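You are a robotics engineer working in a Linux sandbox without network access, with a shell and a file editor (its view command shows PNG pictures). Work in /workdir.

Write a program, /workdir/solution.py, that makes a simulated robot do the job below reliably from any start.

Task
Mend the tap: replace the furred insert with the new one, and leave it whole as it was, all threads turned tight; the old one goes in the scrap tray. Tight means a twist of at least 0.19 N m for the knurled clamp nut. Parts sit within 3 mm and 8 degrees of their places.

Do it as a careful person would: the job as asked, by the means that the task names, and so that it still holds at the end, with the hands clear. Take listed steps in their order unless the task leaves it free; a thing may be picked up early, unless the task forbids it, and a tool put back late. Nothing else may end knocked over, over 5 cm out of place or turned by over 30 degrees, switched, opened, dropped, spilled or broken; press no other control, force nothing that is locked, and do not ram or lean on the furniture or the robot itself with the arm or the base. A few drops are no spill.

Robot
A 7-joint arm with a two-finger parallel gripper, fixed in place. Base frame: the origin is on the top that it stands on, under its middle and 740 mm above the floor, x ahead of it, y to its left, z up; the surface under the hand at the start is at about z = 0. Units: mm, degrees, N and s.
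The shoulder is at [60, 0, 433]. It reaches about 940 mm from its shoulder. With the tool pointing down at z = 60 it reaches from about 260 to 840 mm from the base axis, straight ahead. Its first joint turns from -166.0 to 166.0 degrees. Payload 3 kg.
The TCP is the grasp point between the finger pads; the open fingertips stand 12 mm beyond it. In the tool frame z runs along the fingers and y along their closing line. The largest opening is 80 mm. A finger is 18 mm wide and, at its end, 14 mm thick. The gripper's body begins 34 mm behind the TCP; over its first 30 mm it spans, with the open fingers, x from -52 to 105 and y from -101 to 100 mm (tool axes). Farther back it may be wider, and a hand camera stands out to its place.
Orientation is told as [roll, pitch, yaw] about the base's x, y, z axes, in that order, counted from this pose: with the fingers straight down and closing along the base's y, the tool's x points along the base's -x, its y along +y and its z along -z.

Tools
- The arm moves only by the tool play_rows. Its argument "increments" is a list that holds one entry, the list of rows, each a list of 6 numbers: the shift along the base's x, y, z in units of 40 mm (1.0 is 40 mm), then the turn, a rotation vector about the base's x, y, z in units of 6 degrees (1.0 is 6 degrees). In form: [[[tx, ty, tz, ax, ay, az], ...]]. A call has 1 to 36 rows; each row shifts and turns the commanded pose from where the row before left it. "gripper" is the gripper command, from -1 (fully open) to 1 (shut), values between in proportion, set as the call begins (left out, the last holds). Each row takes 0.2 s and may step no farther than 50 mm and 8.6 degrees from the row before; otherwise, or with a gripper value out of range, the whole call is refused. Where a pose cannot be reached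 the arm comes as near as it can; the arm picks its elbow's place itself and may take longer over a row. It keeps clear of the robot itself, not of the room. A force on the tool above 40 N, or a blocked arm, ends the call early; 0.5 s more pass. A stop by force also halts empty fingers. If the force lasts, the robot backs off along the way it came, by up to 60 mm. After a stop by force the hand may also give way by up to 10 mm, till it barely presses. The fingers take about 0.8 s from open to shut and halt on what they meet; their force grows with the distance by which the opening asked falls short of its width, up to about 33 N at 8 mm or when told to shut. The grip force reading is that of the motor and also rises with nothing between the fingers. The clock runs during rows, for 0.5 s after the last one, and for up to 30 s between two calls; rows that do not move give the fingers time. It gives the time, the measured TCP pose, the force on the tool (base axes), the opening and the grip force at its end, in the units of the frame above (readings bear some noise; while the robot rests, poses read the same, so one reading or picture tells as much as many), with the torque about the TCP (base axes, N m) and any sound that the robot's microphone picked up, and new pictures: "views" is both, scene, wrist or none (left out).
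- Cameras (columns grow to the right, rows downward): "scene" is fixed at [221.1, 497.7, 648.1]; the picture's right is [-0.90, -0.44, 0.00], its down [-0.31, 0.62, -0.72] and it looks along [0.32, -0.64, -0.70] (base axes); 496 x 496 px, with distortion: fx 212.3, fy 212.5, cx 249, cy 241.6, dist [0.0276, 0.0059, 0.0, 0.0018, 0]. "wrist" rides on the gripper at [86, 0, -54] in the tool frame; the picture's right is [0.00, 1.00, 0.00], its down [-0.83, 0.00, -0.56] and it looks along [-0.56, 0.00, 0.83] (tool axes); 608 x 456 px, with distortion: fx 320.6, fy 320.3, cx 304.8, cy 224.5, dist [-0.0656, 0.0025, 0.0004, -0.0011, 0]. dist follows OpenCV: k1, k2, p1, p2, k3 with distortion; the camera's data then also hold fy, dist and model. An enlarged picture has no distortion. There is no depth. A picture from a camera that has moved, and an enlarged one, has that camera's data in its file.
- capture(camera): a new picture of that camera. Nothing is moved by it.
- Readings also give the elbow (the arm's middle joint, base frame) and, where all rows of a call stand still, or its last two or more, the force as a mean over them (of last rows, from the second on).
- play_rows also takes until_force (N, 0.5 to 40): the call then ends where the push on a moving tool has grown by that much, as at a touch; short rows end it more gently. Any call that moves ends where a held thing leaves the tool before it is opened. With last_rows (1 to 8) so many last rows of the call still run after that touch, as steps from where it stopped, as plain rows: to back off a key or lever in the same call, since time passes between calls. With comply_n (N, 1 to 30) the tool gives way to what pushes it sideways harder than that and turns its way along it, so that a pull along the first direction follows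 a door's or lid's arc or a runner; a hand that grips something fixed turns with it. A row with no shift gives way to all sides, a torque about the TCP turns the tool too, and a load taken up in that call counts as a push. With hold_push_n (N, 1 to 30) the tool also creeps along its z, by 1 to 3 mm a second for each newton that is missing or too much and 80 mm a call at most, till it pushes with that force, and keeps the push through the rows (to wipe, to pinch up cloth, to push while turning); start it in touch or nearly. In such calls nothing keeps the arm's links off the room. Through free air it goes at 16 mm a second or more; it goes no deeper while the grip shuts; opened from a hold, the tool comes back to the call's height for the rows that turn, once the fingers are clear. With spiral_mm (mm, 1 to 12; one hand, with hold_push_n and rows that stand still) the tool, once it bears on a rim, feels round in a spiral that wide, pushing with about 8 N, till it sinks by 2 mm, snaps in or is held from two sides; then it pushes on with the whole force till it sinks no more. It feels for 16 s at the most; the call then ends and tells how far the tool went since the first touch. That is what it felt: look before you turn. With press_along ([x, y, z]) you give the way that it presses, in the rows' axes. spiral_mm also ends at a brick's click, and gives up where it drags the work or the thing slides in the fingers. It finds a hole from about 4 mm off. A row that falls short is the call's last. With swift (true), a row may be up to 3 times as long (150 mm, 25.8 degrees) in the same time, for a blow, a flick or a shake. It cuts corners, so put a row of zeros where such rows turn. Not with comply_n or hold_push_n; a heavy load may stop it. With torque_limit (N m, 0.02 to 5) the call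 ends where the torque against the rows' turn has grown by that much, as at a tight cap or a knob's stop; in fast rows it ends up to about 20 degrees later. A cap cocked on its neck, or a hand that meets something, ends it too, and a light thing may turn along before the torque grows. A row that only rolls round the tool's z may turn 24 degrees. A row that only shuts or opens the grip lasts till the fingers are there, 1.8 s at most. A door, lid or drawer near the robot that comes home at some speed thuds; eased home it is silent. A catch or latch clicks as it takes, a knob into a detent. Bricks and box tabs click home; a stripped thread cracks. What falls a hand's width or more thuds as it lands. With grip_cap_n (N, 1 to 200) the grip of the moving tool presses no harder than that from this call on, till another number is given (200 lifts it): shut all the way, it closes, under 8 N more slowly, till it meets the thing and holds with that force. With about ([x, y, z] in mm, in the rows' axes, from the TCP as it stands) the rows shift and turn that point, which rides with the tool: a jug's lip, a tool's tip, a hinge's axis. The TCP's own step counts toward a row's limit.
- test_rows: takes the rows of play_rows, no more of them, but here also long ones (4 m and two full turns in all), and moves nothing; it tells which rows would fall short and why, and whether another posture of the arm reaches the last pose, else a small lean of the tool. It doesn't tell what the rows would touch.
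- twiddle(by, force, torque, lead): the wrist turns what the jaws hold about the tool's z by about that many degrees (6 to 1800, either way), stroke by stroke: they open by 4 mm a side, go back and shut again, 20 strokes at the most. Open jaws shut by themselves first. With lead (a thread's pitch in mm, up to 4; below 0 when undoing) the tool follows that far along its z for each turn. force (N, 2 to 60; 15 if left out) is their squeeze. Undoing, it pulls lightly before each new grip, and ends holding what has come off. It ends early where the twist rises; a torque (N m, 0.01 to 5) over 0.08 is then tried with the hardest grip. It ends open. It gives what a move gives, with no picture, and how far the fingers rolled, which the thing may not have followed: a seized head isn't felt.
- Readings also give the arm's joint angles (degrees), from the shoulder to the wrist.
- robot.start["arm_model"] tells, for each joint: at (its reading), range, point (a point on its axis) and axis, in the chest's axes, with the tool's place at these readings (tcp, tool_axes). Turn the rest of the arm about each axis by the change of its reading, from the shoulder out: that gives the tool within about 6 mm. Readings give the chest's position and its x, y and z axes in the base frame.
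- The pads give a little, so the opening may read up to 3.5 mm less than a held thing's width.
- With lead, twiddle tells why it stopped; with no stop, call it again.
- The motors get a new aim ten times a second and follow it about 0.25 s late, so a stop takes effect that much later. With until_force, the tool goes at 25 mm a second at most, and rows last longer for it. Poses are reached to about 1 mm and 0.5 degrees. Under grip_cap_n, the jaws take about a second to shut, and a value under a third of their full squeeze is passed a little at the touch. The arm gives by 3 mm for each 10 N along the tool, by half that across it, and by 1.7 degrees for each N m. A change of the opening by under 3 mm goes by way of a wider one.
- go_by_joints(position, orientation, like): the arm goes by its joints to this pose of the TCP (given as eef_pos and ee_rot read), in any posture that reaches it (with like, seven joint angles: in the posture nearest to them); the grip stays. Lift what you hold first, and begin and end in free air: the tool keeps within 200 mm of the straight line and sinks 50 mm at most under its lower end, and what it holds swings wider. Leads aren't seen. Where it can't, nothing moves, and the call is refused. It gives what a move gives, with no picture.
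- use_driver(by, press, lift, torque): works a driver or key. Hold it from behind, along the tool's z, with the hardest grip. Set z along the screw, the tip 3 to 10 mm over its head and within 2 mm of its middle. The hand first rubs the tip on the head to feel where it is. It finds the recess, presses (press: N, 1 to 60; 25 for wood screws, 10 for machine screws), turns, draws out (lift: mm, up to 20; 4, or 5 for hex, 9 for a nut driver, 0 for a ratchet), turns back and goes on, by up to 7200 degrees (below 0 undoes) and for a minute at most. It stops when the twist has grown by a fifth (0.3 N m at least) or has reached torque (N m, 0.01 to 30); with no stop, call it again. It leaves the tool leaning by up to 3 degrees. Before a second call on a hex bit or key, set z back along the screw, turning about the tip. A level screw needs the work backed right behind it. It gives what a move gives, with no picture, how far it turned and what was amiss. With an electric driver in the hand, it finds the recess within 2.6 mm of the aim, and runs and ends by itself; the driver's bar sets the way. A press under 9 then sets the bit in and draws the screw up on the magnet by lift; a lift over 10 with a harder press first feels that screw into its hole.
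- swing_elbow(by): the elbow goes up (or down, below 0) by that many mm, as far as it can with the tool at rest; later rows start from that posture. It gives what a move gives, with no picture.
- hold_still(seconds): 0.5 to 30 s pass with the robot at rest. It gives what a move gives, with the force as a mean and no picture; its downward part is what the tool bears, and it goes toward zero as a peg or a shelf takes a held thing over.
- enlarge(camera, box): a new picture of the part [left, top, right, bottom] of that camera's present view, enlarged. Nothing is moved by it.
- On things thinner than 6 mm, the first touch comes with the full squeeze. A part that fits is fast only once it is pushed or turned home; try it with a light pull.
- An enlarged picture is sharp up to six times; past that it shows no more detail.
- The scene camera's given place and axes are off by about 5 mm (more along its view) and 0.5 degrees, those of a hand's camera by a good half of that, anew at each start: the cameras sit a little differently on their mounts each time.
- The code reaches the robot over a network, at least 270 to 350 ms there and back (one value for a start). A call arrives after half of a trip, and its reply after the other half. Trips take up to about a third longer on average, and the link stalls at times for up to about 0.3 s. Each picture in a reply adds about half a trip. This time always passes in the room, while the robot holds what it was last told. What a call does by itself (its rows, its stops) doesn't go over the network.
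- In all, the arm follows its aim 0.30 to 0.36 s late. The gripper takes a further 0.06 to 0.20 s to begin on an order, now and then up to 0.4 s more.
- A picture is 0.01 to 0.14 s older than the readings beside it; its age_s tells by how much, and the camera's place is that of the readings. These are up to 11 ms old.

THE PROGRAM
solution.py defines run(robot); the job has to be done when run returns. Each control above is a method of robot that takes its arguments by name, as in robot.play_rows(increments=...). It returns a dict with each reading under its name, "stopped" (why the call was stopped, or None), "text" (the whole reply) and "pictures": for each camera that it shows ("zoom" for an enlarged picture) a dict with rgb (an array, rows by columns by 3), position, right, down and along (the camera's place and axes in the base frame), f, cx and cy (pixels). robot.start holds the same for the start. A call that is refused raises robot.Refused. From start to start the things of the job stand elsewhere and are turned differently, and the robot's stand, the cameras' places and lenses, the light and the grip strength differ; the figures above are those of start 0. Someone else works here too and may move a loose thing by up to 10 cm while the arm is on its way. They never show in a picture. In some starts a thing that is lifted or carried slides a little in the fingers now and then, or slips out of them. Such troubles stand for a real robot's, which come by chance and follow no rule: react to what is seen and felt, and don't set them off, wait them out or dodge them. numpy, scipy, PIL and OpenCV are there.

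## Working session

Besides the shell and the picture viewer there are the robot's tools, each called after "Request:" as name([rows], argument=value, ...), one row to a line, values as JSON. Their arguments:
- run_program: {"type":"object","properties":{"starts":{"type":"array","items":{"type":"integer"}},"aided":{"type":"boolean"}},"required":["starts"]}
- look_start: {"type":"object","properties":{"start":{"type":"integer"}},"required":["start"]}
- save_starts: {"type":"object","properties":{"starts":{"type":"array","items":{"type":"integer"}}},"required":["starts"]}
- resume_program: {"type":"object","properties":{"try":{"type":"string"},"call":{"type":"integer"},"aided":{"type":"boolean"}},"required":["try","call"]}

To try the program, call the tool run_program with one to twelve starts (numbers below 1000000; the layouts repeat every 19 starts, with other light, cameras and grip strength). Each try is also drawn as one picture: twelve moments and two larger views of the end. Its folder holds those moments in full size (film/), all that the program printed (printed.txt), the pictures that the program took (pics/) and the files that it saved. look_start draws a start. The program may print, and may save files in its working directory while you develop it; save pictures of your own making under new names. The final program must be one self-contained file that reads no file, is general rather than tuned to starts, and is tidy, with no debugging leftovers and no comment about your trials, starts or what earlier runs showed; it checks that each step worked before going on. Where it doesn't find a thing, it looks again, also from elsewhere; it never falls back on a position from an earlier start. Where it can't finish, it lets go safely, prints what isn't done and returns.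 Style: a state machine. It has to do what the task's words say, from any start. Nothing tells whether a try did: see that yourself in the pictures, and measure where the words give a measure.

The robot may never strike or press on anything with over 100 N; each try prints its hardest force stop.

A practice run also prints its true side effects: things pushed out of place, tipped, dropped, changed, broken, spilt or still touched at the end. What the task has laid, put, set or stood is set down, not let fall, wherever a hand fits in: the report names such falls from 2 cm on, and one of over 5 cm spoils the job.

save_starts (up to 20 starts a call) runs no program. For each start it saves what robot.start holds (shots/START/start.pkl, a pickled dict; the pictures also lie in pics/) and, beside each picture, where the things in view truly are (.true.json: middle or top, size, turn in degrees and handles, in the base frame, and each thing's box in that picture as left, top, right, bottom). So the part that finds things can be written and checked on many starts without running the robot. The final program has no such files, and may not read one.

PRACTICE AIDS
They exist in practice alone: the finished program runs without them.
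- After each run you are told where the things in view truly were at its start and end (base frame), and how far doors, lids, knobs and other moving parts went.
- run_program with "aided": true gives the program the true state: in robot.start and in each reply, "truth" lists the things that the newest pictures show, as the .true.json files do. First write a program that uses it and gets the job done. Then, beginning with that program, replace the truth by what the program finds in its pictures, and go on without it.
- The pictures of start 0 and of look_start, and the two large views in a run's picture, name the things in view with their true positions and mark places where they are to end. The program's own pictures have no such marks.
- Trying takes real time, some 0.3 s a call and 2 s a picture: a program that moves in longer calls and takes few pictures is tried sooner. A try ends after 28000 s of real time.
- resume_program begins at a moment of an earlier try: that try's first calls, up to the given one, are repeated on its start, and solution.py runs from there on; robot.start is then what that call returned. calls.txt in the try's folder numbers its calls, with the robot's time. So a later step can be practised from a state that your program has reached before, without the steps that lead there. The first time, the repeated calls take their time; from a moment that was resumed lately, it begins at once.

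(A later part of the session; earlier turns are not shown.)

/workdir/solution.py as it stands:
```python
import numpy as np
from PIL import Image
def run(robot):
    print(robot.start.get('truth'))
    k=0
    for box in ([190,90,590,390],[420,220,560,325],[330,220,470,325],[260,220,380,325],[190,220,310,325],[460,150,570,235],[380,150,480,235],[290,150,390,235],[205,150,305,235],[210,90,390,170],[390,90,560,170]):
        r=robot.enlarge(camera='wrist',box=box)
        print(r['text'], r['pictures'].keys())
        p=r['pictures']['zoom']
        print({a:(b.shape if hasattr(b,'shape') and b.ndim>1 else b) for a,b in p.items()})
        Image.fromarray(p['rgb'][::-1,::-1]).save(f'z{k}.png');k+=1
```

Request:
run_program(starts=[13], aided=true)

```text
start 13: the program ran to its end; ended at 8 s after 11 calls; force stops 0; side effects: none; picture: runs/003_start13/film.png
truly, at the start (base frame, mm): new insert middle [103.0, 402.0, 14.0], turned 95.0 degrees; tap shroud middle [178.0, 620.0, 121.0], turned -90.0 degrees; tap lever middle [178.0, 583.0, 176.0], turned -90.0 degrees; scrap tray top [208.0, 310.0, 4.0], turned -90.0 degrees; leaflet middle [433.0, 353.0, 133.0], turned -92.0 degrees; scrap tray middle [208.0, 310.0, 13.0], turned -90.0 degrees
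truly, at the end (base frame, mm): new insert middle [103.0, 402.0, 14.0], turned 95.0 degrees; tap shroud middle [178.0, 620.0, 121.0], turned -90.0 degrees; tap lever middle [178.0, 583.0, 176.0], turned -90.0 degrees; scrap tray top [208.0, 310.0, 4.0], turned -90.0 degrees; leaflet middle [433.0, 353.0, 133.0], turned -92.0 degrees; scrap tray middle [208.0, 310.0, 13.0], turned -90.0 degrees
: array([245.2, 249.2, 423.3]), 'right': array([ 0.0014,  1.    , -0.    ]), 'down': array([ 0.827 , -0.0012,  0.5622]), 'along': array([ 0.5622, -0.0009, -0.827 ]), 'f': 1371.4, 'cx': 237.7, 'cy': 19.4, 'age_s': 0.038, 'rgb': (454, 608, 3)}
4.26 times; it has an f, cx and cy of its own dict_keys(['zoom'])
{'position': array([245.2, 249.2, 423.3]), 'right': array([ 1.5e-03,  1.0e+00, -1.0e-04]), 'down': array([ 0.827 , -0.0012,  0.5622]), 'along': array([ 0.5622, -0.0009, -0.827 ]), 'f': 1366.6, 'cx': 540.6, 'cy': 19.3, 'age_s': 0.028, 'rgb': (454, 608, 3)}
4.94 times; it has an f, cx and cy of its own dict_keys(['zoom'])
{'position': array([245.2, 249.2, 423.3]), 'right': array([ 1.5e-03,  1.0e+00, -1.0e-04]), 'down': array([ 0.827 , -0.0012,  0.5622]), 'along': array([ 0.5622, -0.0009, -0.827 ]), 'f': 1585.1, 'cx': -781.1, 'cy': 395.2, 'age_s': 0.045, 'rgb': (454, 608, 3)}
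5.21 times; it has an f, cx and cy of its own dict_keys(['zoom'])
{'position': array([245.2, 249.2, 423.3]), 'right': array([ 1.5e-03,  1.0e+00, -1.0e-04]), 'down': array([ 0.827 , -0.0012,  0.5622]), 'along': array([ 0.5622, -0.0009, -0.827 ]), 'f': 1669.7, 'cx': -361.2, 'cy': 398.6, 'age_s': 0.022, 'rgb': (454, 608, 3)}
5.29 times; it has an f, cx and cy of its own dict_keys(['zoom'])
{'position': array([245.2, 249.2, 423.3]), 'right': array([ 1.5e-03,  1.0e+00, -1.0e-04]), 'down': array([ 0.827 , -0.0012,  0.5622]), 'along': array([ 0.5622, -0.0009, -0.827 ]), 'f': 1696.8, 'cx': 115.6, 'cy': 398.1, 'age_s': 0.049, 'rgb': (454, 608, 3)}
5.29 times; it has an f, cx and cy of its own dict_keys(['zoom'])
{'position': array([245.2, 249.2, 423.3]), 'right': array([ 0.0015,  1.    , -0.    ]), 'down': array([ 0.827 , -0.0012,  0.5622]), 'along': array([ 0.5622, -0.0009, -0.827 ]), 'f': 1695.0, 'cx': 569.7, 'cy': 398.2, 'age_s': 0.046, 'rgb': (454, 608, 3)}
3.32 times; it has an f, cx and cy of its own dict_keys(['zoom'])
{'position': array([245.2, 249.2, 423.3]), 'right': array([ 1.5e-03,  1.0e+00, -1.0e-04]), 'down': array([ 0.827 , -0.0012,  0.5622]), 'along': array([ 0.5622, -0.0009, -0.827 ]), 'f': 1064.2, 'cx': 319.8, 'cy': 545.4, 'age_s': 0.02, 'rgb': (454, 608, 3)}
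3.27 times; it has an f, cx and cy of its own dict_keys(['zoom'])
{'position': array([245.2, 249.2, 423.3]), 'right': array([ 1.4e-03,  1.0e+00, -1.0e-04]), 'down': array([ 0.827 , -0.0011,  0.5622]), 'along': array([ 0.5622, -0.0009, -0.827 ]), 'f': 1047.3, 'cx': -280.6, 'cy': 551.2, 'age_s': 0.03, 'rgb': (454, 608, 3)}
```

```bash
cd /workdir; ls runs/003_start13 runs/003_start13/pics; cat runs/003_start13/calls.txt | head; python3 -c "
from PIL import Image
M=Image.new('RGB',(608*4,454*2))
for i in range(8):
    M.paste(Image.open(f'runs/003_start13/z{i+1}.png'),((i%4)*608,(i//4)*454))
M.save('pics/leaf.png')
M=Image.new('RGB',(608*3,454))
for i,k in enumerate([0,9,10]):
    M.paste(Image.open(f'runs/003_start13/z{k}.png'),((i)*608,0))
M.save('pics/leaf2.png')
"
```

```text
runs/003_start13:
calls.txt
film
film.png
pics
printed.txt
solution.py
z0.png
z1.png
z10.png
z2.png
z3.png
z4.png
z5.png
z6.png
z7.png
z8.png
z9.png

runs/003_start13/pics:
000_scene.json
000_scene.png
000_wrist.json
000_wrist.png
001_zoom.json
001_zoom.png
002_zoom.json
002_zoom.png
003_zoom.json
003_zoom.png
004_zoom.json
004_zoom.png
005_zoom.json
005_zoom.png
006_zoom.json
006_zoom.png
007_zoom.json
007_zoom.png
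008_zoom.json
008_zoom.png
010_zoom.json
010_zoom.png
011_zoom.json
011_zoom.png
012_zoom.json
012_zoom.png
1 0.2 s enlarge
2 1.0 s enlarge
3 1.9 s enlarge
4 2.6 s enlarge
5 3.4 s enlarge
6 4.2 s enlarge
7 4.9 s enlarge
8 5.8 s enlarge
9 6.6 s enlarge
10 7.3 s enlarge
```

View /workdir/pics/leaf.png

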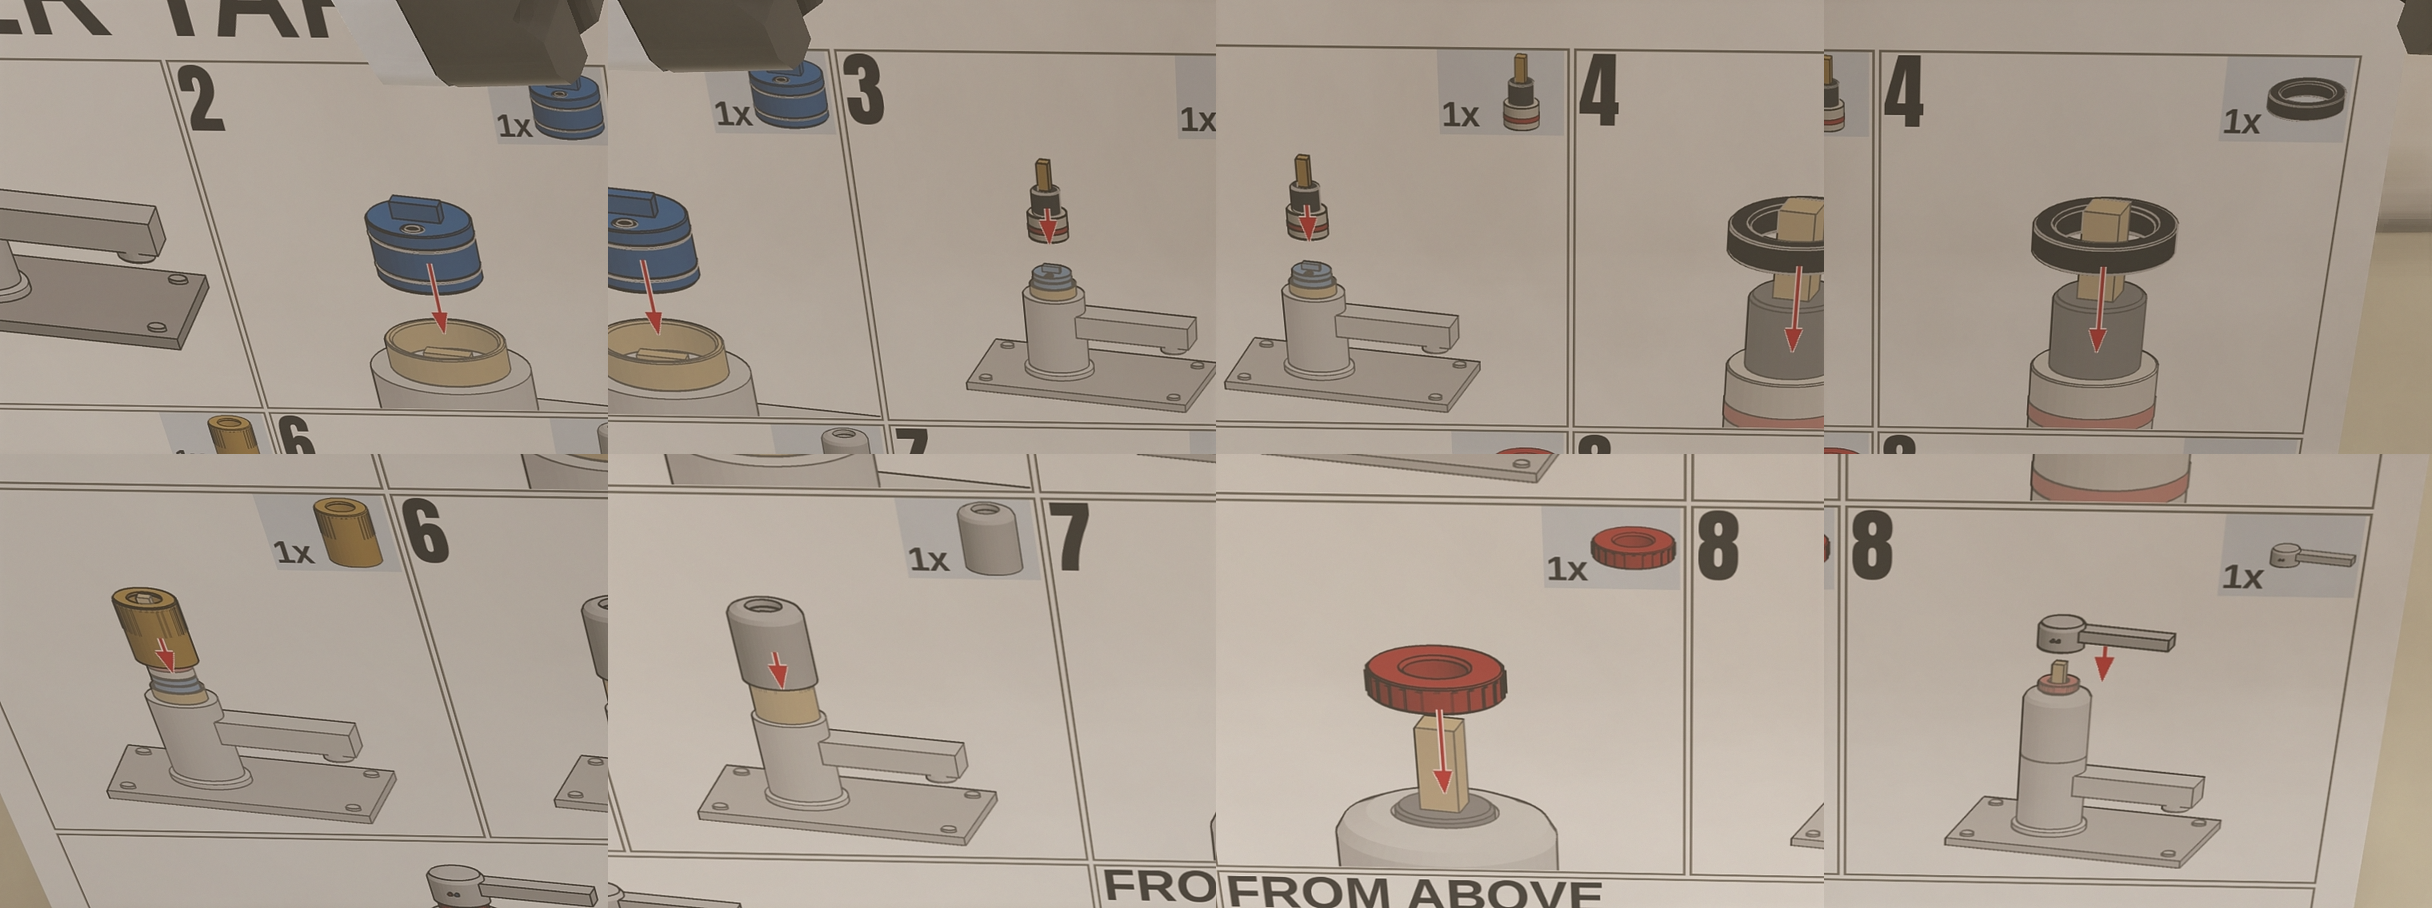

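View /workdir/pics/leaf2.png

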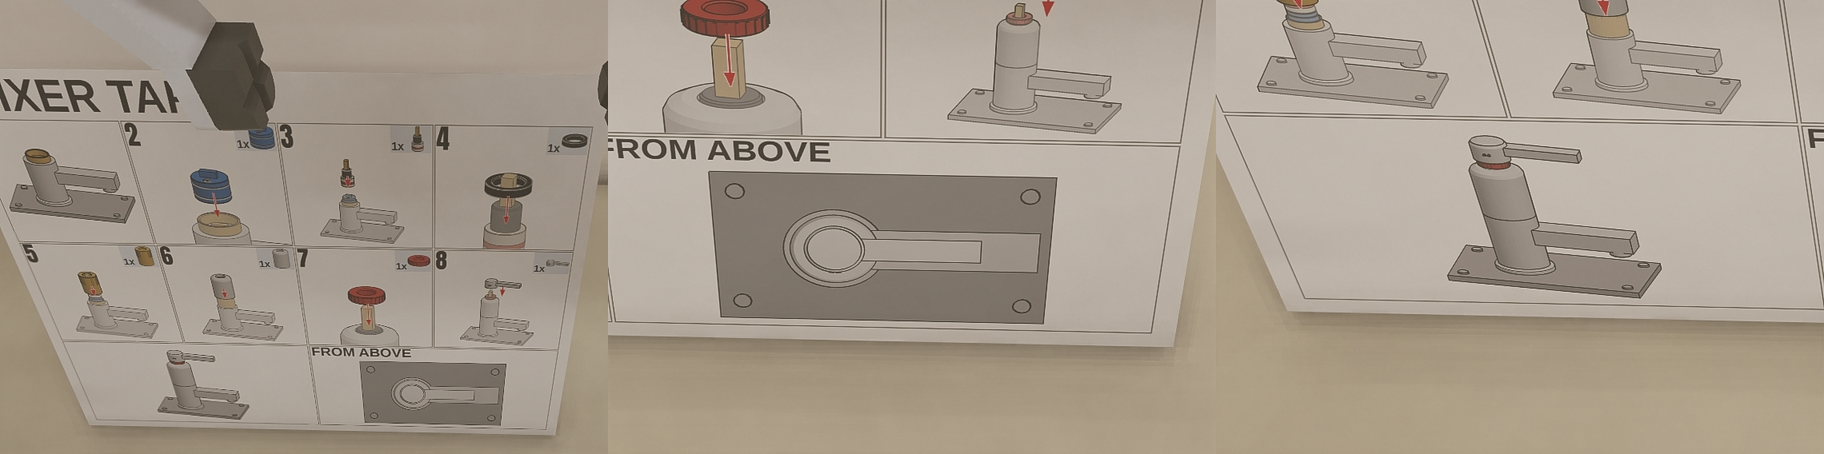

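```bash
cd /workdir; mkdir -p exp; cat > exp/lib.py <<'E'
import numpy as np, json, math
from PIL import Image
from scipy.spatial.transform import Rotation as Rot
R0=np.diag([-1.,1,-1])
def ori(yaw,pitch=0,roll=0):
    return Rot.from_euler('xyz',[roll,pitch,yaw],degrees=True).as_matrix()@R0
class A:
    def __init__(s,robot):
        s.r=robot; s.last=robot.start; s.truth={}; s.n=0; s.upd(robot.start)
    def upd(s,r):
        if 'eef_pos' in r: s.last=r
        for t in (r.get('truth') or []):
            if isinstance(t,dict): s.truth[t['name']]=t
        return r
    @property
    def p(s): return np.array(s.last['eef_pos'],float)
    @property
    def R(s):
        a=s.last['ee_rot']; return ori(a[2],a[1],a[0])
    @property
    def yaw(s): return s.last['ee_rot'][2]
    def log(s,tag,r):
        extra=[l for l in r['text'].split('\n') if l.split(':')[0] not in('time','eef_pos','ee_rot','contact_force','moment','grip_width','finger_force','joint angles','elbow','chest position','chest axes')]
        print(tag,'t',r.get('time'),'p',r.get('eef_pos'),'r',r.get('ee_rot'),'F',r.get('contact_force'),'M',r.get('moment'),'w',r.get('grip_width'),'ff',r.get('finger_force'),'j7',r.get('joint angles',[0])[-1],'stop',r.get('stopped'),extra)
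    def rows(s,rows,tag='rows',**k):
        r=s.upd(s.r.play_rows(increments=[[list(map(float,x)) for x in rows]],**k)); s.log(tag,r); return r
    def go(s,p=None,R=None,step=40,tag='go',tail=0,**k):
        p=s.p if p is None else np.array(p,float); R=s.R if R is None else R
        d=p-s.p; w=Rot.from_matrix(R@s.R.T).as_rotvec(degrees=True)
        n=max(1,int(np.ceil(max(np.linalg.norm(d)/step,np.linalg.norm(w)/8))))
        row=np.r_[d/n/40,w/n/6]
        while n>0:
            m=min(n,36-tail); n-=m
            r=s.rows([row]*m+[np.zeros(6)]*(tail if n==0 else 0),tag,**k)
            if r['stopped']: break
        return r
    def by(s,d,step=40,tag='by',tail=0,**k):
        d=np.array(d,float); n=max(1,int(np.ceil(np.linalg.norm(d)/step)))
        return s.rows([np.r_[d/n/40,0,0,0]]*n+[np.zeros(6)]*tail,tag,**k)
    def grip(s,w,**k):
        return s.rows([np.zeros(6)],'grip',gripper=float(np.clip(1-w/40,-1,1)),**k)
    def save(s,name,p):
        Image.fromarray(p['rgb']).save(name+'.png')
        json.dump({a:(np.array(b).tolist()) for a,b in p.items() if a!='rgb'}|{'eef':s.last['eef_pos'],'rot':s.last['ee_rot']},open(name+'.json','w'))
    def cap(s,name,cam='wrist'):
        r=s.upd(s.r.capture(camera=cam)); s.save(name,r['pictures'][cam]); return r['pictures'][cam]
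    def zoom(s,name,pt,half):
        c=s.r.start['pictures']['wrist']
        R=s.R; C=s.p+R@np.array([86,0,-54.]); v=R.T@(np.array(pt,float)-C)
        z=v@[-.563,0,.826]; u=304.8+320.6*v[1]/z; w=224.5+320.6*(v@[-.826,0,-.563])/z
        h=max(38,320.6*half/z)
        box=[int(np.clip(x,0,m)) for x,m in zip([u-h*4/3,w-h,u+h*4/3,w+h],[608,456,608,456])]
        r=s.upd(s.r.enlarge(camera='wrist',box=box)); s.save(name,r['pictures']['zoom']); return r['pictures']['zoom']
    def view(s,pt,yaw,dist,elev):
        R=ori(yaw,(elev-55.7)); al=R@np.array([-.563,0,.826])
        C=np.array(pt,float)-al*dist
        return s.go(C-R@np.array([86,0,-54.]),R)
E
cat > mk.sh <<'E'
#!/bin/bash
cat exp/lib.py - > solution.py
E
chmod +x mk.sh
cat > mont.py <<'E'
import sys
from PIL import Image, ImageDraw
cols=int(sys.argv[1]); fs=sys.argv[2:]
W,H=608,456
M=Image.new('RGB',(W*cols,H*((len(fs)+cols-1)//cols)))
for i,f in enumerate(fs):
    im=Image.open(f).convert('RGB'); im.thumbnail((W,H)); ImageDraw.Draw(im).text((4,4),f.split('/')[-1],fill=(255,0,0)); M.paste(im,((i%cols)*W,(i//cols)*H))
M.save('pics/m.png')
E
./mk.sh <<'E'
def run(robot):
    a=A(robot)
    print(robot.start.get('truth'))
    T=np.array([570,-78,0.])
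    a.go([450,-78,380],ori(0))
    a.cap('a0')
    a.go([570,-78,260],ori(0))
    a.cap('a1'); a.zoom('a2',T+[0,0,165],40)
    a.go([570,-78,260],ori(-60))
    a.view(T+[0,0,160],-90,200,30)
    a.cap('a3'); a.zoom('a4',T+[0,0,160],40);a.zoom('a5',T+[0,0,80],90)
    a.go([450,0,300],ori(0))
    a.go([335,77,80],ori(0))
    a.cap('a6'); a.zoom('a7',[335,77,14],25)
    r=robot.enlarge(camera='wrist',box=[100,290,220,400]);a.save('a8',r['pictures']['zoom'])
    print(a.truth)
E
```

```text
(no output)
```

Request:
run_program(starts=[2], aided=true)

```text
start 2: the program ran to its end; ended at 21 s after 15 calls; force stops 0; side effects: none; picture: runs/004_start2/film.png
truly, at the start (base frame, mm): new insert middle [335.0, 77.0, 14.0], turned -111.0 degrees; tap shroud middle [570.0, -78.0, 121.0], turned 180.0 degrees; heat stop ring middle [570.0, -78.0, 160.0], turned -180.0 degrees; tap lever middle [533.0, -78.0, 176.0], turned 180.0 degrees; scrap tray top [260.0, -108.0, 4.0], turned 180.0 degrees
truly, at the end (base frame, mm): new insert middle [335.0, 77.0, 14.0], turned -111.0 degrees; tap shroud middle [570.0, -78.0, 121.0], turned 180.0 degrees; tap lever middle [533.0, -78.0, 176.0], turned 180.0 degrees; scrap tray middle [260.0, -108.0, 13.0], turned 180.0 degrees; leaflet middle [327.0, -308.0, 133.0], turned 177.0 degrees
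], 'yaw': -180.0, 'tilt': 2, 'foot_top_z': [156.0, 165.0]}, {'name': 'tap lever', 'centre': [533.0, -78.0, 176.0], 'size': [111.0, 38.0, 26.0], 'yaw': 180.0, 'tilt': 3, 'foot_top_z': [160.0, 191.0]}, {'name': 'scrap tray', 'top': [260.0, -108.0, 4.0], 'size': [118.0, 98.0], 'yaw': 180.0}]
go t 1.7 p [447.7, -80.0, 378.8] r [0.1, 0.1, 0.1] F [0.2, -0.5, 0.4] M [-0.01, 0.02, -0.01] w 80.0 ff 0.1 j7 -7.5 stop None ["joints allow a turn about the tool's z of: [180.0, -240.0]"]
go t 4.4 p [572.3, -76.4, 262.1] r [0.0, 0.2, 0.0] F [0.0, 0.0, 0.0] M [-0.01, 0.01, -0.02] w 80.0 ff 0.0 j7 -10.7 stop None ["joints allow a turn about the tool's z of: [130.0, -200.0]"]
go t 8.4 p [570.3, -78.3, 258.5] r [0.0, -0.1, -60.5] F [0.0, -0.6, 0.1] M [0.04, 0.01, 0.0] w 80.0 ff 0.1 j7 48.2 stop None ["joints allow a turn about the tool's z of: [70.0, -260.0]"]
go t 10.4 p [568.4, -5.5, 248.2] r [-0.3, -25.8, -89.7] F [0.3, 0.2, 1.1] M [0.01, 0.03, 0.04] w 80.0 ff 0.2 j7 118.5 stop None ["joints allow a turn about the tool's z of: [0.0, -330.0]"]
go t 16.1 p [450.5, 1.4, 300.7] r [0.2, -0.2, 0.5] F [-0.3, 1.1, -0.8] M [0.0, -0.03, 0.02] w 80.0 ff 0.0 j7 12.4 stop None ["joints allow a turn about the tool's z of: [110.0, -250.0]"]
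go t 18.6 p [335.1, 75.8, 79.4] r [-0.4, 0.1, -0.2] F [-0.3, -0.1, -0.9] M [0.0, 0.0, -0.01] w 80.0 ff 0.0 j7 -29.2 stop None ["joints allow a turn about the tool's z of: [170.0, -300.0]"]
{'new insert': {'name': 'new insert', 'centre': [335.0, 77.0, 14.0], 'size': [35.0, 35.0, 28.0], 'yaw': -111.0, 'tilt': 0, 'foot_top_z': [0.0, 28.0]}, 'tap shroud': {'name': 'tap shroud', 'centre': [570.0, -78.0, 121.0], 'size': [56.0, 56.0, 66.0], 'yaw': 180.0, 'tilt': 0, 'foot_top_z': [88.0, 154.0]}, 'heat stop ring': {'name': 'heat stop ring', 'centre': [570.0, -78.0, 160.0], 'size': [33.0, 33.0, 8.0], 'yaw': -180.0, 'tilt': 2, 'foot_top_z': [156.0, 165.0]}, 'tap lever': {'name': 'tap lever', 'centre': [533.0, -78.0, 176.0], 'size': [111.0, 38.0, 26.0], 'yaw': 180.0, 'tilt': 3, 'foot_top_z': [160.0, 191.0]}, 'scrap tray': {'name': 'scrap tray', 'centre': [260.0, -108.0, 13.0], 'size': [130.0, 110.0, 25.0], 'yaw': 180.0, 'tilt': 0, 'foot_top_z': [0.0, 25.0]}, 'leaflet': {'name': 'leaflet', 'centre': [327.0, -308.0, 133.0], 'size': [420.0, 193.0, 265.0], 'yaw': 177.0, 'tilt': 0, 'foot_top_z': [0.0, 265.0]}, 'tap cartridge': {'name': 'tap cartridge', 'centre': [570.0, -78.0, 146.0], 'size': [35.0, 35.0, 72.0], 'yaw': 180.0, 'tilt': 0, 'foot_top_z': [110.0, 182.0]}}
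```

```bash
cd /workdir; python3 mont.py 3 runs/004_start2/a?.png
```

```text
(no output)
```

View /workdir/pics/m.png

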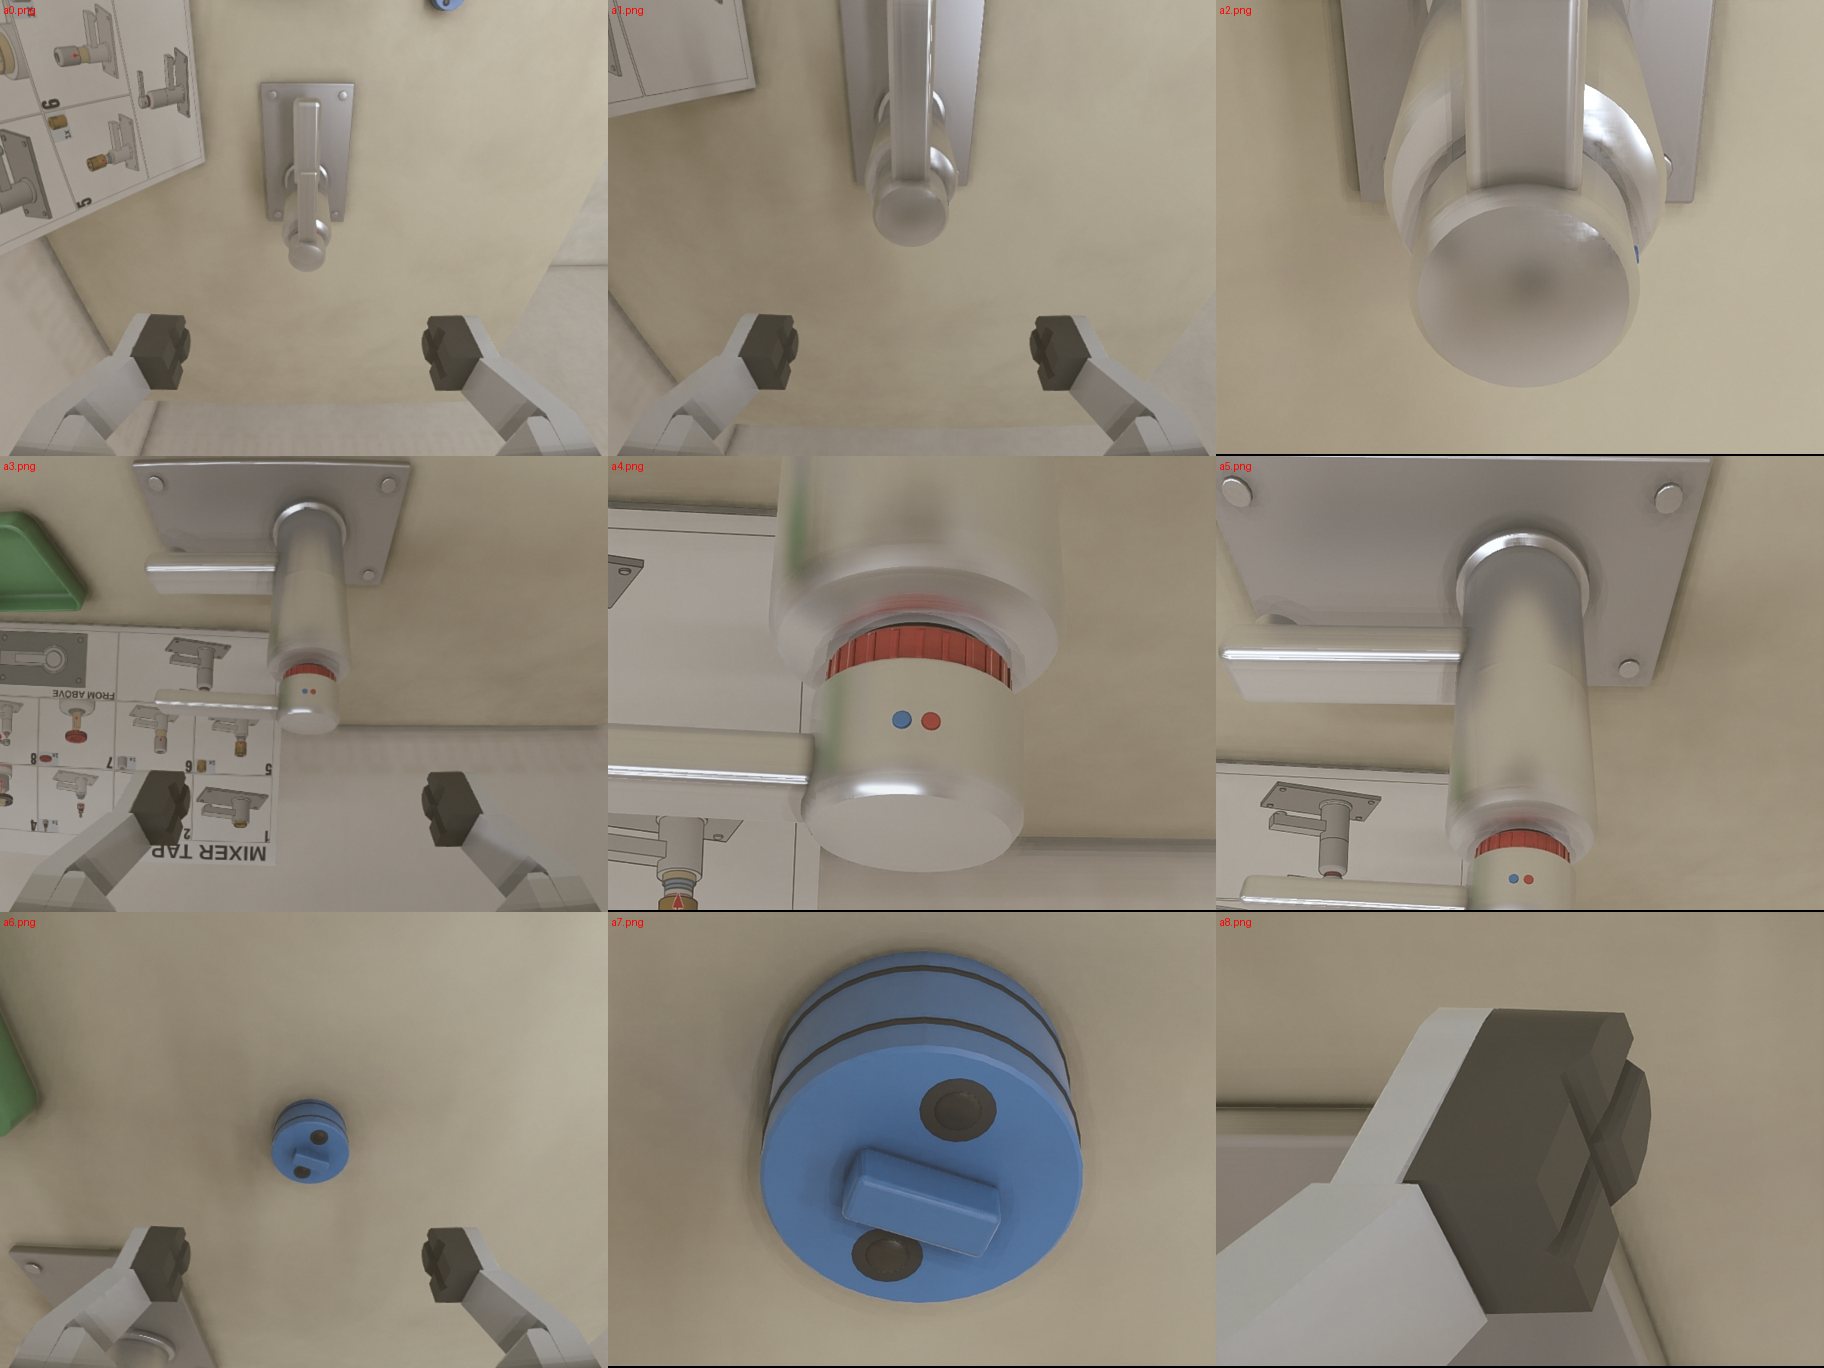

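```bash
cd /workdir; python3 - <<'E'
s=open('exp/lib.py').read()
s=s.replace("s.n=0; s.upd(robot.start)","s.n=0; s.upd(robot.start); s.sync()\n    def sync(s): s.cp=s.p; s.cR=s.R")
s=s.replace("s.log(tag,r); return r\n    def go","""s.log(tag,r)
        for x in rows:
            s.cp=s.cp+40*np.array(x[:3]); s.cR=Rot.from_rotvec(6*np.array(x[3:],float),degrees=True).as_matrix()@s.cR
        print('     err',np.round(s.p-s.cp,1),np.round(Rot.from_matrix(s.R@s.cR.T).as_rotvec(degrees=True),1))
        if r['stopped'] or any(q in k for q in('hold_push_n','comply_n')): s.sync()
        return r
    def tr(s,*names):
        s.truth={}
        s.cap('tmp%d'%s.n); s.n+=1
        for n,t in s.truth.items():
            if n not in('leaflet','scrap tray'): print('   T',n,t.get('centre'),t['size'],t['yaw'],t.get('tilt'),t.get('foot_top_z'))
    def go""")
s=s.replace("p=s.p if p is None else np.array(p,float); R=s.R if R is None else R","p=s.cp if p is None else np.array(p,float); R=s.cR if R is None else R")
s=s.replace("d=p-s.p; w=Rot.from_matrix(R@s.R.T)","d=p-s.cp; w=Rot.from_matrix(R@s.cR.T)")
s=s.replace("if l.split(':')[0] not in(","if not l.startswith('joints allow') and l.split(':')[0] not in(")
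open('exp/lib.py','w').write(s)
E
./mk.sh <<'E'
def run(robot):
    a=A(robot)
    T=np.array([570,-78,0.])
    a.go(T+[0,0,260],ori(0))
    a.by([0,0,0]);a.by([0,0,0]);a.by([0,0,0],tail=4)
    a.go(T+[0,0,179],tail=2)
    a.cap('a0')
    a.grip(0)
    a.by([0,0,0],tail=2)
    a.by([0,0,3],tail=2)
    a.by([0,0,3],tail=2)
    a.by([0,0,6],tail=2)
    a.by([0,0,30],step=5,tail=2)
    a.tr()
    P=np.array([600,60,0.])
    a.go(P+[0,0,220]); a.go(P+[0,0,30],tail=1)
    a.by([0,0,-25],step=2,until_force=4)
    a.by([0,0,0],tail=2)
    a.grip(60)
    a.by([0,0,80]); a.tr()
    a.go(P+[0,0,250]); a.go(T+[0,0,220]); a.tr(); a.zoom('a1',T+[0,0,165],30)
    a.view(T+[0,0,160],0,170,30); a.tr(); a.zoom('a2',T+[0,0,165],30)
    a.go(T+[0,0,220],ori(0))
E
```

```text
(no output)
```

Request:
run_program(starts=[2], aided=true)

```text
start 2: the program ran to its end; ended at 44 s after 28 calls; force stops 0; side effects: none; picture: runs/005_start2/film.png
truly, at the start (base frame, mm): new insert middle [335.0, 77.0, 14.0], turned -111.0 degrees; tap shroud middle [570.0, -78.0, 121.0], turned 180.0 degrees; heat stop ring middle [570.0, -78.0, 160.0], turned -180.0 degrees; tap lever middle [533.0, -78.0, 176.0], turned 180.0 degrees; scrap tray top [260.0, -108.0, 4.0], turned 180.0 degrees
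truly, at the end (base frame, mm): new insert middle [335.0, 77.0, 14.0], turned -111.0 degrees; tap cartridge middle [570.0, -78.0, 146.0], turned 180.0 degrees; tap shroud middle [570.0, -78.0, 121.0], turned 180.0 degrees; heat stop ring middle [570.0, -78.0, 160.0], turned -180.0 degrees; tap lever middle [561.0, 60.0, 11.0], turned 180.0 degrees; scrap tray top [260.0, -108.0, 4.0], turned 180.0 degrees; leaflet middle [327.0, -308.0, 133.0], turned 177.0 degrees; scrap tray middle [260.0, -108.0, 13.0], turned 180.0 degrees
ow lies on the row's line, as far along as the tool got ["stopped in row 9: the force on the tool changed by as much as was asked; the commanded pose now lies on the row's line, as far along as the tool got"]
     err [-0.   0.1 12. ] [0. 0. 0.]
by t 28.9 p [600.0, 60.1, 17.0] r [0.0, 0.0, 0.0] F [0.2, -0.2, 1.7] M [0.04, 0.01, 0.01] w 37.4 ff 44.7 j7 3.3 stop None ['mean force: [0.04, -0.17, 0.1]']
     err [0. 0. 0.] [0. 0. 0.]
grip t 30.3 p [600.0, 60.1, 16.9] r [0.0, 0.0, 0.0] F [-0.3, 0.3, 0.2] M [0.05, 0.01, -0.01] w 60.6 ff 0.1 j7 3.3 stop None ['mean force: [-0.21, 0.18, -0.02]']
     err [ 0.   0.  -0.1] [0. 0. 0.]
by t 31.7 p [597.7, 61.7, 98.0] r [0.0, -0.1, 0.0] F [0.4, 1.2, 0.6] M [-0.03, 0.0, 0.02] w 60.6 ff 0.1 j7 3.9 stop None []
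     err [-2.3  1.6  1. ] [ 0.  -0.1  0. ]
   T new insert [335.0, 77.0, 14.0] [35.0, 35.0, 28.0] -111.0 0 [0.0, 28.0]
   T tap shroud [570.0, -78.0, 121.0] [56.0, 56.0, 66.0] 180.0 0 [88.0, 154.0]
   T tap lever [561.0, 60.0, 11.0] [111.0, 38.0, 26.0] 180.0 7 [-9.0, 30.0]
go t 34.3 p [600.1, 59.8, 250.1] r [0.0, 0.0, 0.0] F [-0.7, -0.1, 0.0] M [-0.02, 0.0, 0.02] w 60.6 ff 0.1 j7 5.2 stop None []
     err [ 0.1 -0.2  0.1] [0. 0. 0.]
go t 36.0 p [570.7, -77.8, 221.0] r [0.1, 0.0, 0.0] F [0.2, -0.4, 0.4] M [-0.01, 0.03, -0.02] w 60.6 ff 0.1 j7 -11.7 stop None []
     err [0.7 0.2 1. ] [0.1 0.  0. ]
   T new insert [335.0, 77.0, 14.0] [35.0, 35.0, 28.0] -111.0 0 [0.0, 28.0]
   T tap cartridge [570.0, -78.0, 146.0] [35.0, 35.0, 72.0] 180.0 0 [110.0, 182.0]
   T tap shroud [570.0, -78.0, 121.0] [56.0, 56.0, 66.0] 180.0 0 [88.0, 154.0]
   T heat stop ring [570.0, -78.0, 160.0] [33.0, 33.0, 8.0] -180.0 0 [156.0, 164.0]
   T tap lever [561.0, 60.0, 11.0] [111.0, 38.0, 26.0] 180.0 7 [-9.0, 30.0]
go t 39.8 p [523.5, -78.0, 233.3] r [0.0, -25.8, -0.2] F [0.4, -0.3, -0.2] M [-0.04, 0.0, 0.02] w 60.6 ff 0.0 j7 -59.5 stop None []
     err [-0.3  0.  -0.4] [-0.  -0.1 -0.2]
   T new insert [335.0, 77.0, 14.0] [35.0, 35.0, 28.0] -111.0 0 [0.0, 28.0]
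   T tap cartridge [570.0, -78.0, 146.0] [35.0, 35.0, 72.0] 180.0 0 [110.0, 182.0]
   T tap shroud [570.0, -78.0, 121.0] [56.0, 56.0, 66.0] 180.0 0 [88.0, 154.0]
   T heat stop ring [570.0, -78.0, 160.0] [33.0, 33.0, 8.0] -180.0 0 [156.0, 164.0]
   T tap lever [561.0, 60.0, 11.0] [111.0, 38.0, 26.0] 180.0 7 [-9.0, 30.0]
go t 43.4 p [570.7, -77.0, 219.7] r [0.0, 0.0, 0.0] F [-0.2, -0.9, -0.2] M [-0.02, 0.0, 0.0] w 60.6 ff 0.2 j7 -12.9 stop None []
     err [ 0.7  1.  -0.3] [ 0. -0.  0.]
```

```bash
cd /workdir; head -n 40 runs/005_start2/printed.txt | cut -c1-260; python3 mont.py 3 runs/005_start2/{a0,tmp0,tmp1,tmp2,a1,a2}.png
```

```text
go t 2.2 p [568.6, -79.0, 260.3] r [0.1, 0.1, 0.0] F [0.2, -0.5, 0.4] M [-0.01, 0.02, -0.01] w 80.0 ff 0.1 j7 -10.8 stop None []
     err [-1.4 -1.   0.3] [ 0.1  0.1 -0. ]
by t 3.4 p [568.6, -78.8, 260.5] r [0.0, 0.0, 0.0] F [0.3, 0.2, 0.4] M [-0.02, -0.04, 0.03] w 80.0 ff 0.1 j7 -10.6 stop None ['mean force: [-0.34, -0.48, -0.18]']
     err [-1.4 -0.8  0.5] [0. 0. 0.]
by t 4.6 p [568.6, -78.8, 260.5] r [0.0, 0.0, 0.0] F [-0.2, -0.2, 0.0] M [0.01, -0.02, 0.0] w 80.0 ff 0.0 j7 -10.6 stop None ['mean force: [0.0, 0.02, -0.07]']
     err [-1.4 -0.8  0.5] [0. 0. 0.]
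by t 6.6 p [568.6, -78.8, 260.5] r [0.0, 0.0, 0.0] F [-0.3, -0.2, -0.9] M [-0.02, 0.03, 0.03] w 80.0 ff 0.2 j7 -10.6 stop None ['mean force: [0.03, -0.17, -0.06]']
     err [-1.4 -0.8  0.5] [0. 0. 0.]
go t 8.6 p [571.2, -78.1, 180.4] r [0.0, 0.0, 0.0] F [0.1, 0.0, -0.6] M [0.0, -0.01, 0.01] w 80.0 ff 0.2 j7 -12.9 stop None ['mean force: [0.38, 0.32, -0.24]']
     err [ 1.2 -0.1  1.4] [0. 0. 0.]
grip t 11.1 p [571.2, -78.1, 180.6] r [0.0, 0.0, 0.0] F [1.2, 0.4, 0.8] M [0.01, -0.01, 0.02] w 37.4 ff 44.7 j7 -12.9 stop None ['mean force: [0.27, 0.33, 0.16]']
     err [ 1.2 -0.1  1.6] [0. 0. 0.]
by t 12.7 p [571.2, -78.1, 180.6] r [0.0, 0.0, 0.0] F [-0.1, 0.2, -0.4] M [-0.01, 0.03, -0.04] w 37.4 ff 45.1 j7 -12.9 stop None ['mean force: [0.42, -0.41, -0.03]']
     err [ 1.2 -0.1  1.6] [0. 0. 0.]
by t 14.3 p [571.0, -77.9, 181.9] r [0.0, 0.0, 0.0] F [-0.3, -0.1, -0.9] M [0.02, -0.03, -0.01] w 37.4 ff 44.8 j7 -12.8 stop None ['mean force: [0.19, 0.1, -1.42]']
     err [ 1.   0.1 -0.1] [0. 0. 0.]
by t 15.8 p [571.2, -78.2, 185.1] r [0.0, 0.0, 0.0] F [0.2, 0.9, -1.2] M [0.02, -0.05, 0.03] w 37.4 ff 45.0 j7 -12.7 stop None ['mean force: [-0.36, -0.03, -1.66]']
     err [ 1.2 -0.2  0.1] [0. 0. 0.]
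by t 17.4 p [571.4, -78.2, 191.4] r [0.0, 0.0, 0.0] F [0.1, 0.7, -1.0] M [-0.04, -0.02, 0.01] w 37.4 ff 45.5 j7 -12.5 stop None ['mean force: [-0.1, 0.09, -1.5]']
     err [ 1.4 -0.2  0.4] [0. 0. 0.]
by t 20.0 p [569.8, -77.8, 220.7] r [0.0, 0.0, 0.0] F [0.2, 0.3, -1.4] M [0.0, -0.04, 0.02] w 37.4 ff 45.5 j7 -11.6 stop None ['mean force: [0.28, -0.31, -1.62]']
     err [-0.2  0.2 -0.3] [0. 0. 0.]
   T new insert [335.0, 77.0, 14.0] [35.0, 35.0, 28.0] -111.0 0 [0.0, 28.0]
   T tap shroud [570.0, -78.0, 121.0] [56.0, 56.0, 66.0] 180.0 0 [88.0, 154.0]
   T tap lever [532.0, -78.0, 216.0] [111.0, 38.0, 26.0] 180.0 3 [200.0, 231.0]
go t 22.5 p [599.4, 59.1, 218.9] r [0.0, 0.0, 0.0] F [0.5, -0.5, -1.4] M [-0.03, -0.07, 0.01] w 37.4 ff 45.1 j7 4.7 stop None []
     err [-0.6 -0.9 -1.1] [0. 0. 0.]
go t 24.7 p [598.9, 62.6, 30.6] r [0.0, 0.0, 0.0] F [0.4, -0.4, -1.4] M [0.0, -0.02, 0.01] w 37.4 ff 45.4 j7 3.6 stop None []
     err [-1.1  2.6  0.6] [0. 0. 0.]
by t 27.4 p [600.0, 60.1, 17.0] r [0.0, 0.0, 0.0] F [0.1, -0.1, 0.2] M [0.02, 0.01, 0.01] w 37.4 ff 45.1 j7 3.3 stop stopped in row 9: the force on the tool changed by as much as was asked; the commanded pose now lies on the row's line, as far along as the too
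     err [-0.   0.1 12. ] [0. 0. 0.]
by t 28.9 p [600.0, 60.1, 17.0] r [0.0, 0.0, 0.0] F [0.2, -0.2, 1.7] M [0.04, 0.01, 0.01] w 37.4 ff 44.7 j7 3.3 stop None ['mean force: [0.04, -0.17, 0.1]']
     err [0. 0. 0.] [0. 0. 0.]
grip t 30.3 p [600.0, 60.1, 16.9] r [0.0, 0.0, 0.0] F [-0.3, 0.3, 0.2] M [0.05, 0.01, -0.01] w 60.6 ff 0.1 j7 3.3 stop None ['mean force: [-0.21, 0.18, -0.02]']
     err [ 0.   0.  -0.1] [0. 0. 0.]
by t 31.7 p [597.7, 61.7, 98.0] r [0.0, -0.1, 0.0] F [0.4, 1.2, 0.6] M [-0.03, 0.0, 0.02] w 60.6 ff 0.1 j7 3.9 stop None []
     err [-2.3  1.6  1. ] [ 0.  -0.1  0. ]
   T new insert [335.0, 77.0, 14.0] [35.0, 35.0, 28.0] -111.0 0 [0.0, 28.0]
   T tap shroud [570.0, -78.0, 121.0] [56.0, 56.0, 66.0] 180.0 0 [88.0, 154.0]
   T tap lever [561.0, 60.0, 11.0] [111.0, 38.0, 26.0] 180.0 7 [-9.0, 30.0]
```

View /workdir/pics/m.png

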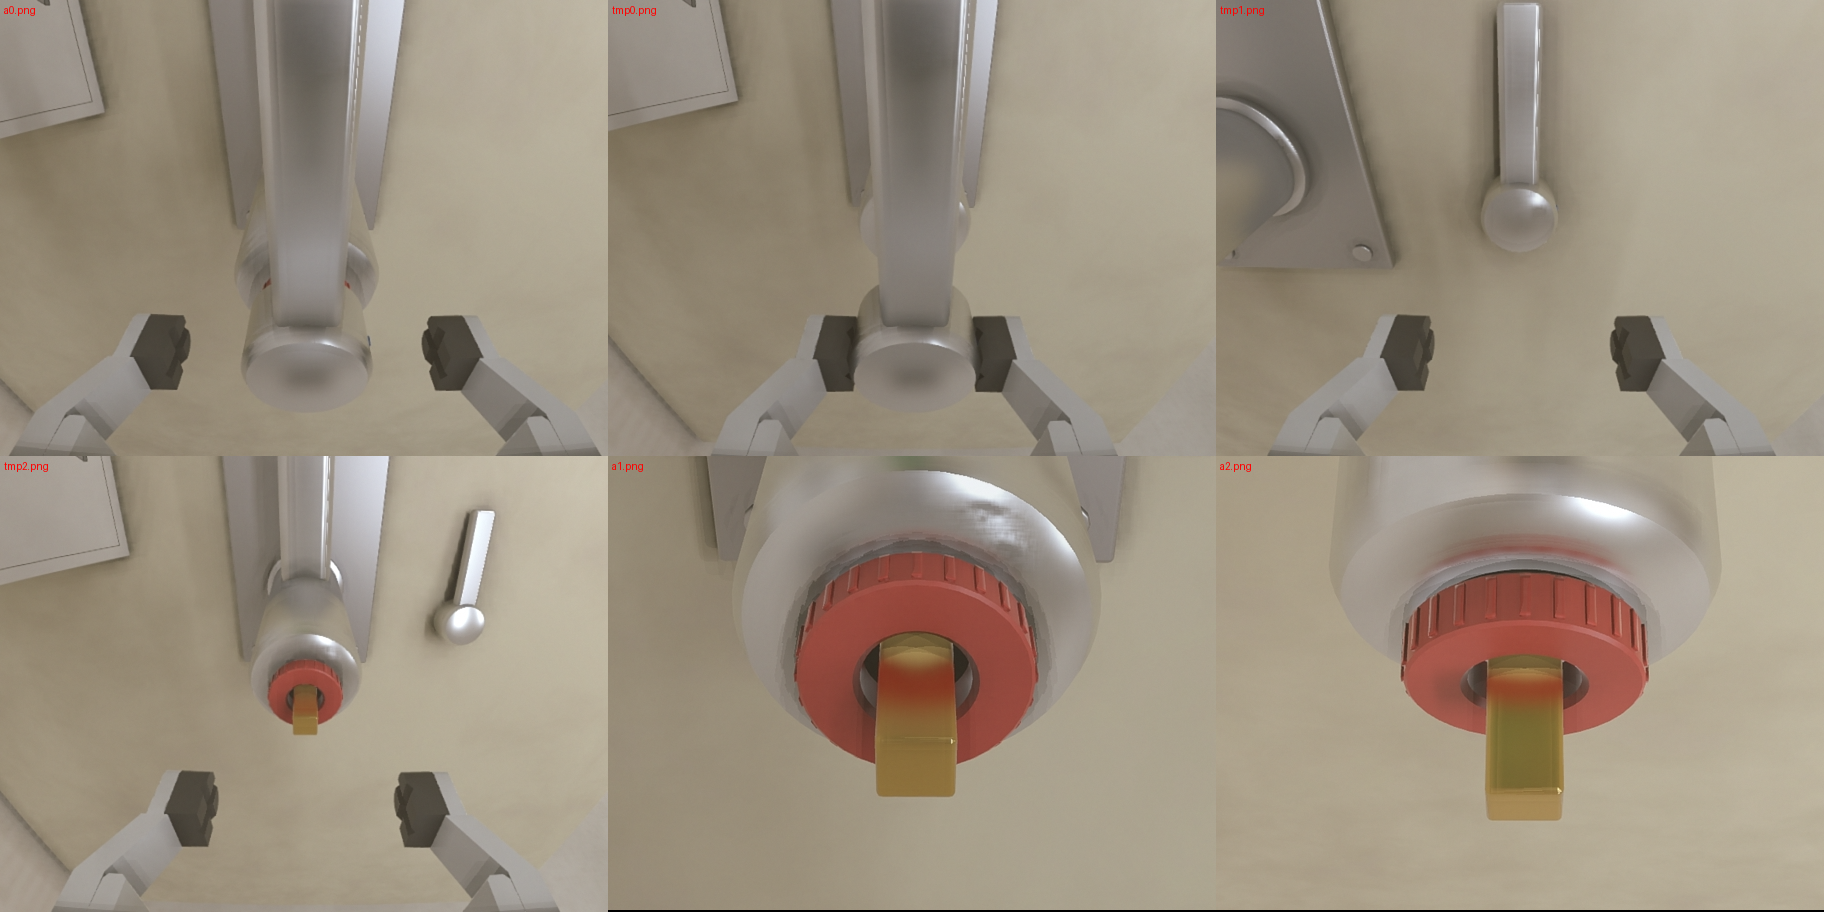

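```bash
cd /workdir; python3 - <<'E'
s=open('exp/lib.py').read()
s=s.replace("        print('     err',np.round(s.p-s.cp,1),np.round(Rot.from_matrix(s.R@s.cR.T).as_rotvec(degrees=True),1))\n","")
s=s.replace("'stop',r.get('stopped'),extra)","'STOP' if r.get('stopped') else '',[e[:150] for e in extra])")
s+='''    def fine(s,p,R=None,tol=.3):
        p=np.array(p,float); s.go(p,R,step=30)
        for i in range(4):
            e=p-s.p
            if np.linalg.norm(e)<tol: break
            s.by(e,tag='  fix')
    def park(s,P,z,w=70):
        s.go([s.cp[0],s.cp[1],265]); s.go([P[0],P[1],265]); s.go([P[0],P[1],z+12]);
        s.by([0,0,-25],step=2,until_force=4)
        s.grip(w); s.by([0,0,60]); s.tr(); s.go([P[0],P[1],265])
'''
open('exp/lib.py','w').write(s)
E
./mk.sh <<'E'
def run(robot):
    a=A(robot)
    T=np.array([570,-78,0.])
    a.fine(T+[0,0,169],ori(0))
    a.grip(0)
    a.by([0,0,30],step=5,tail=2)
    a.tr()
    a.park([520,60],13,80)
    a.go(T+[0,0,265]); a.go(T+[0,0,210]); a.tr(); a.zoom('a1',T+[0,0,160],30)
    a.fine(T+[0,0,152])
    a.cap('a2')
    a.grip(0)
    a.by([0,0,4],step=2,tail=2,until_force=15)
    a.by([0,0,10],step=2,tail=2,until_force=15)
    a.tr()
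E
```

```text
(no output)
```

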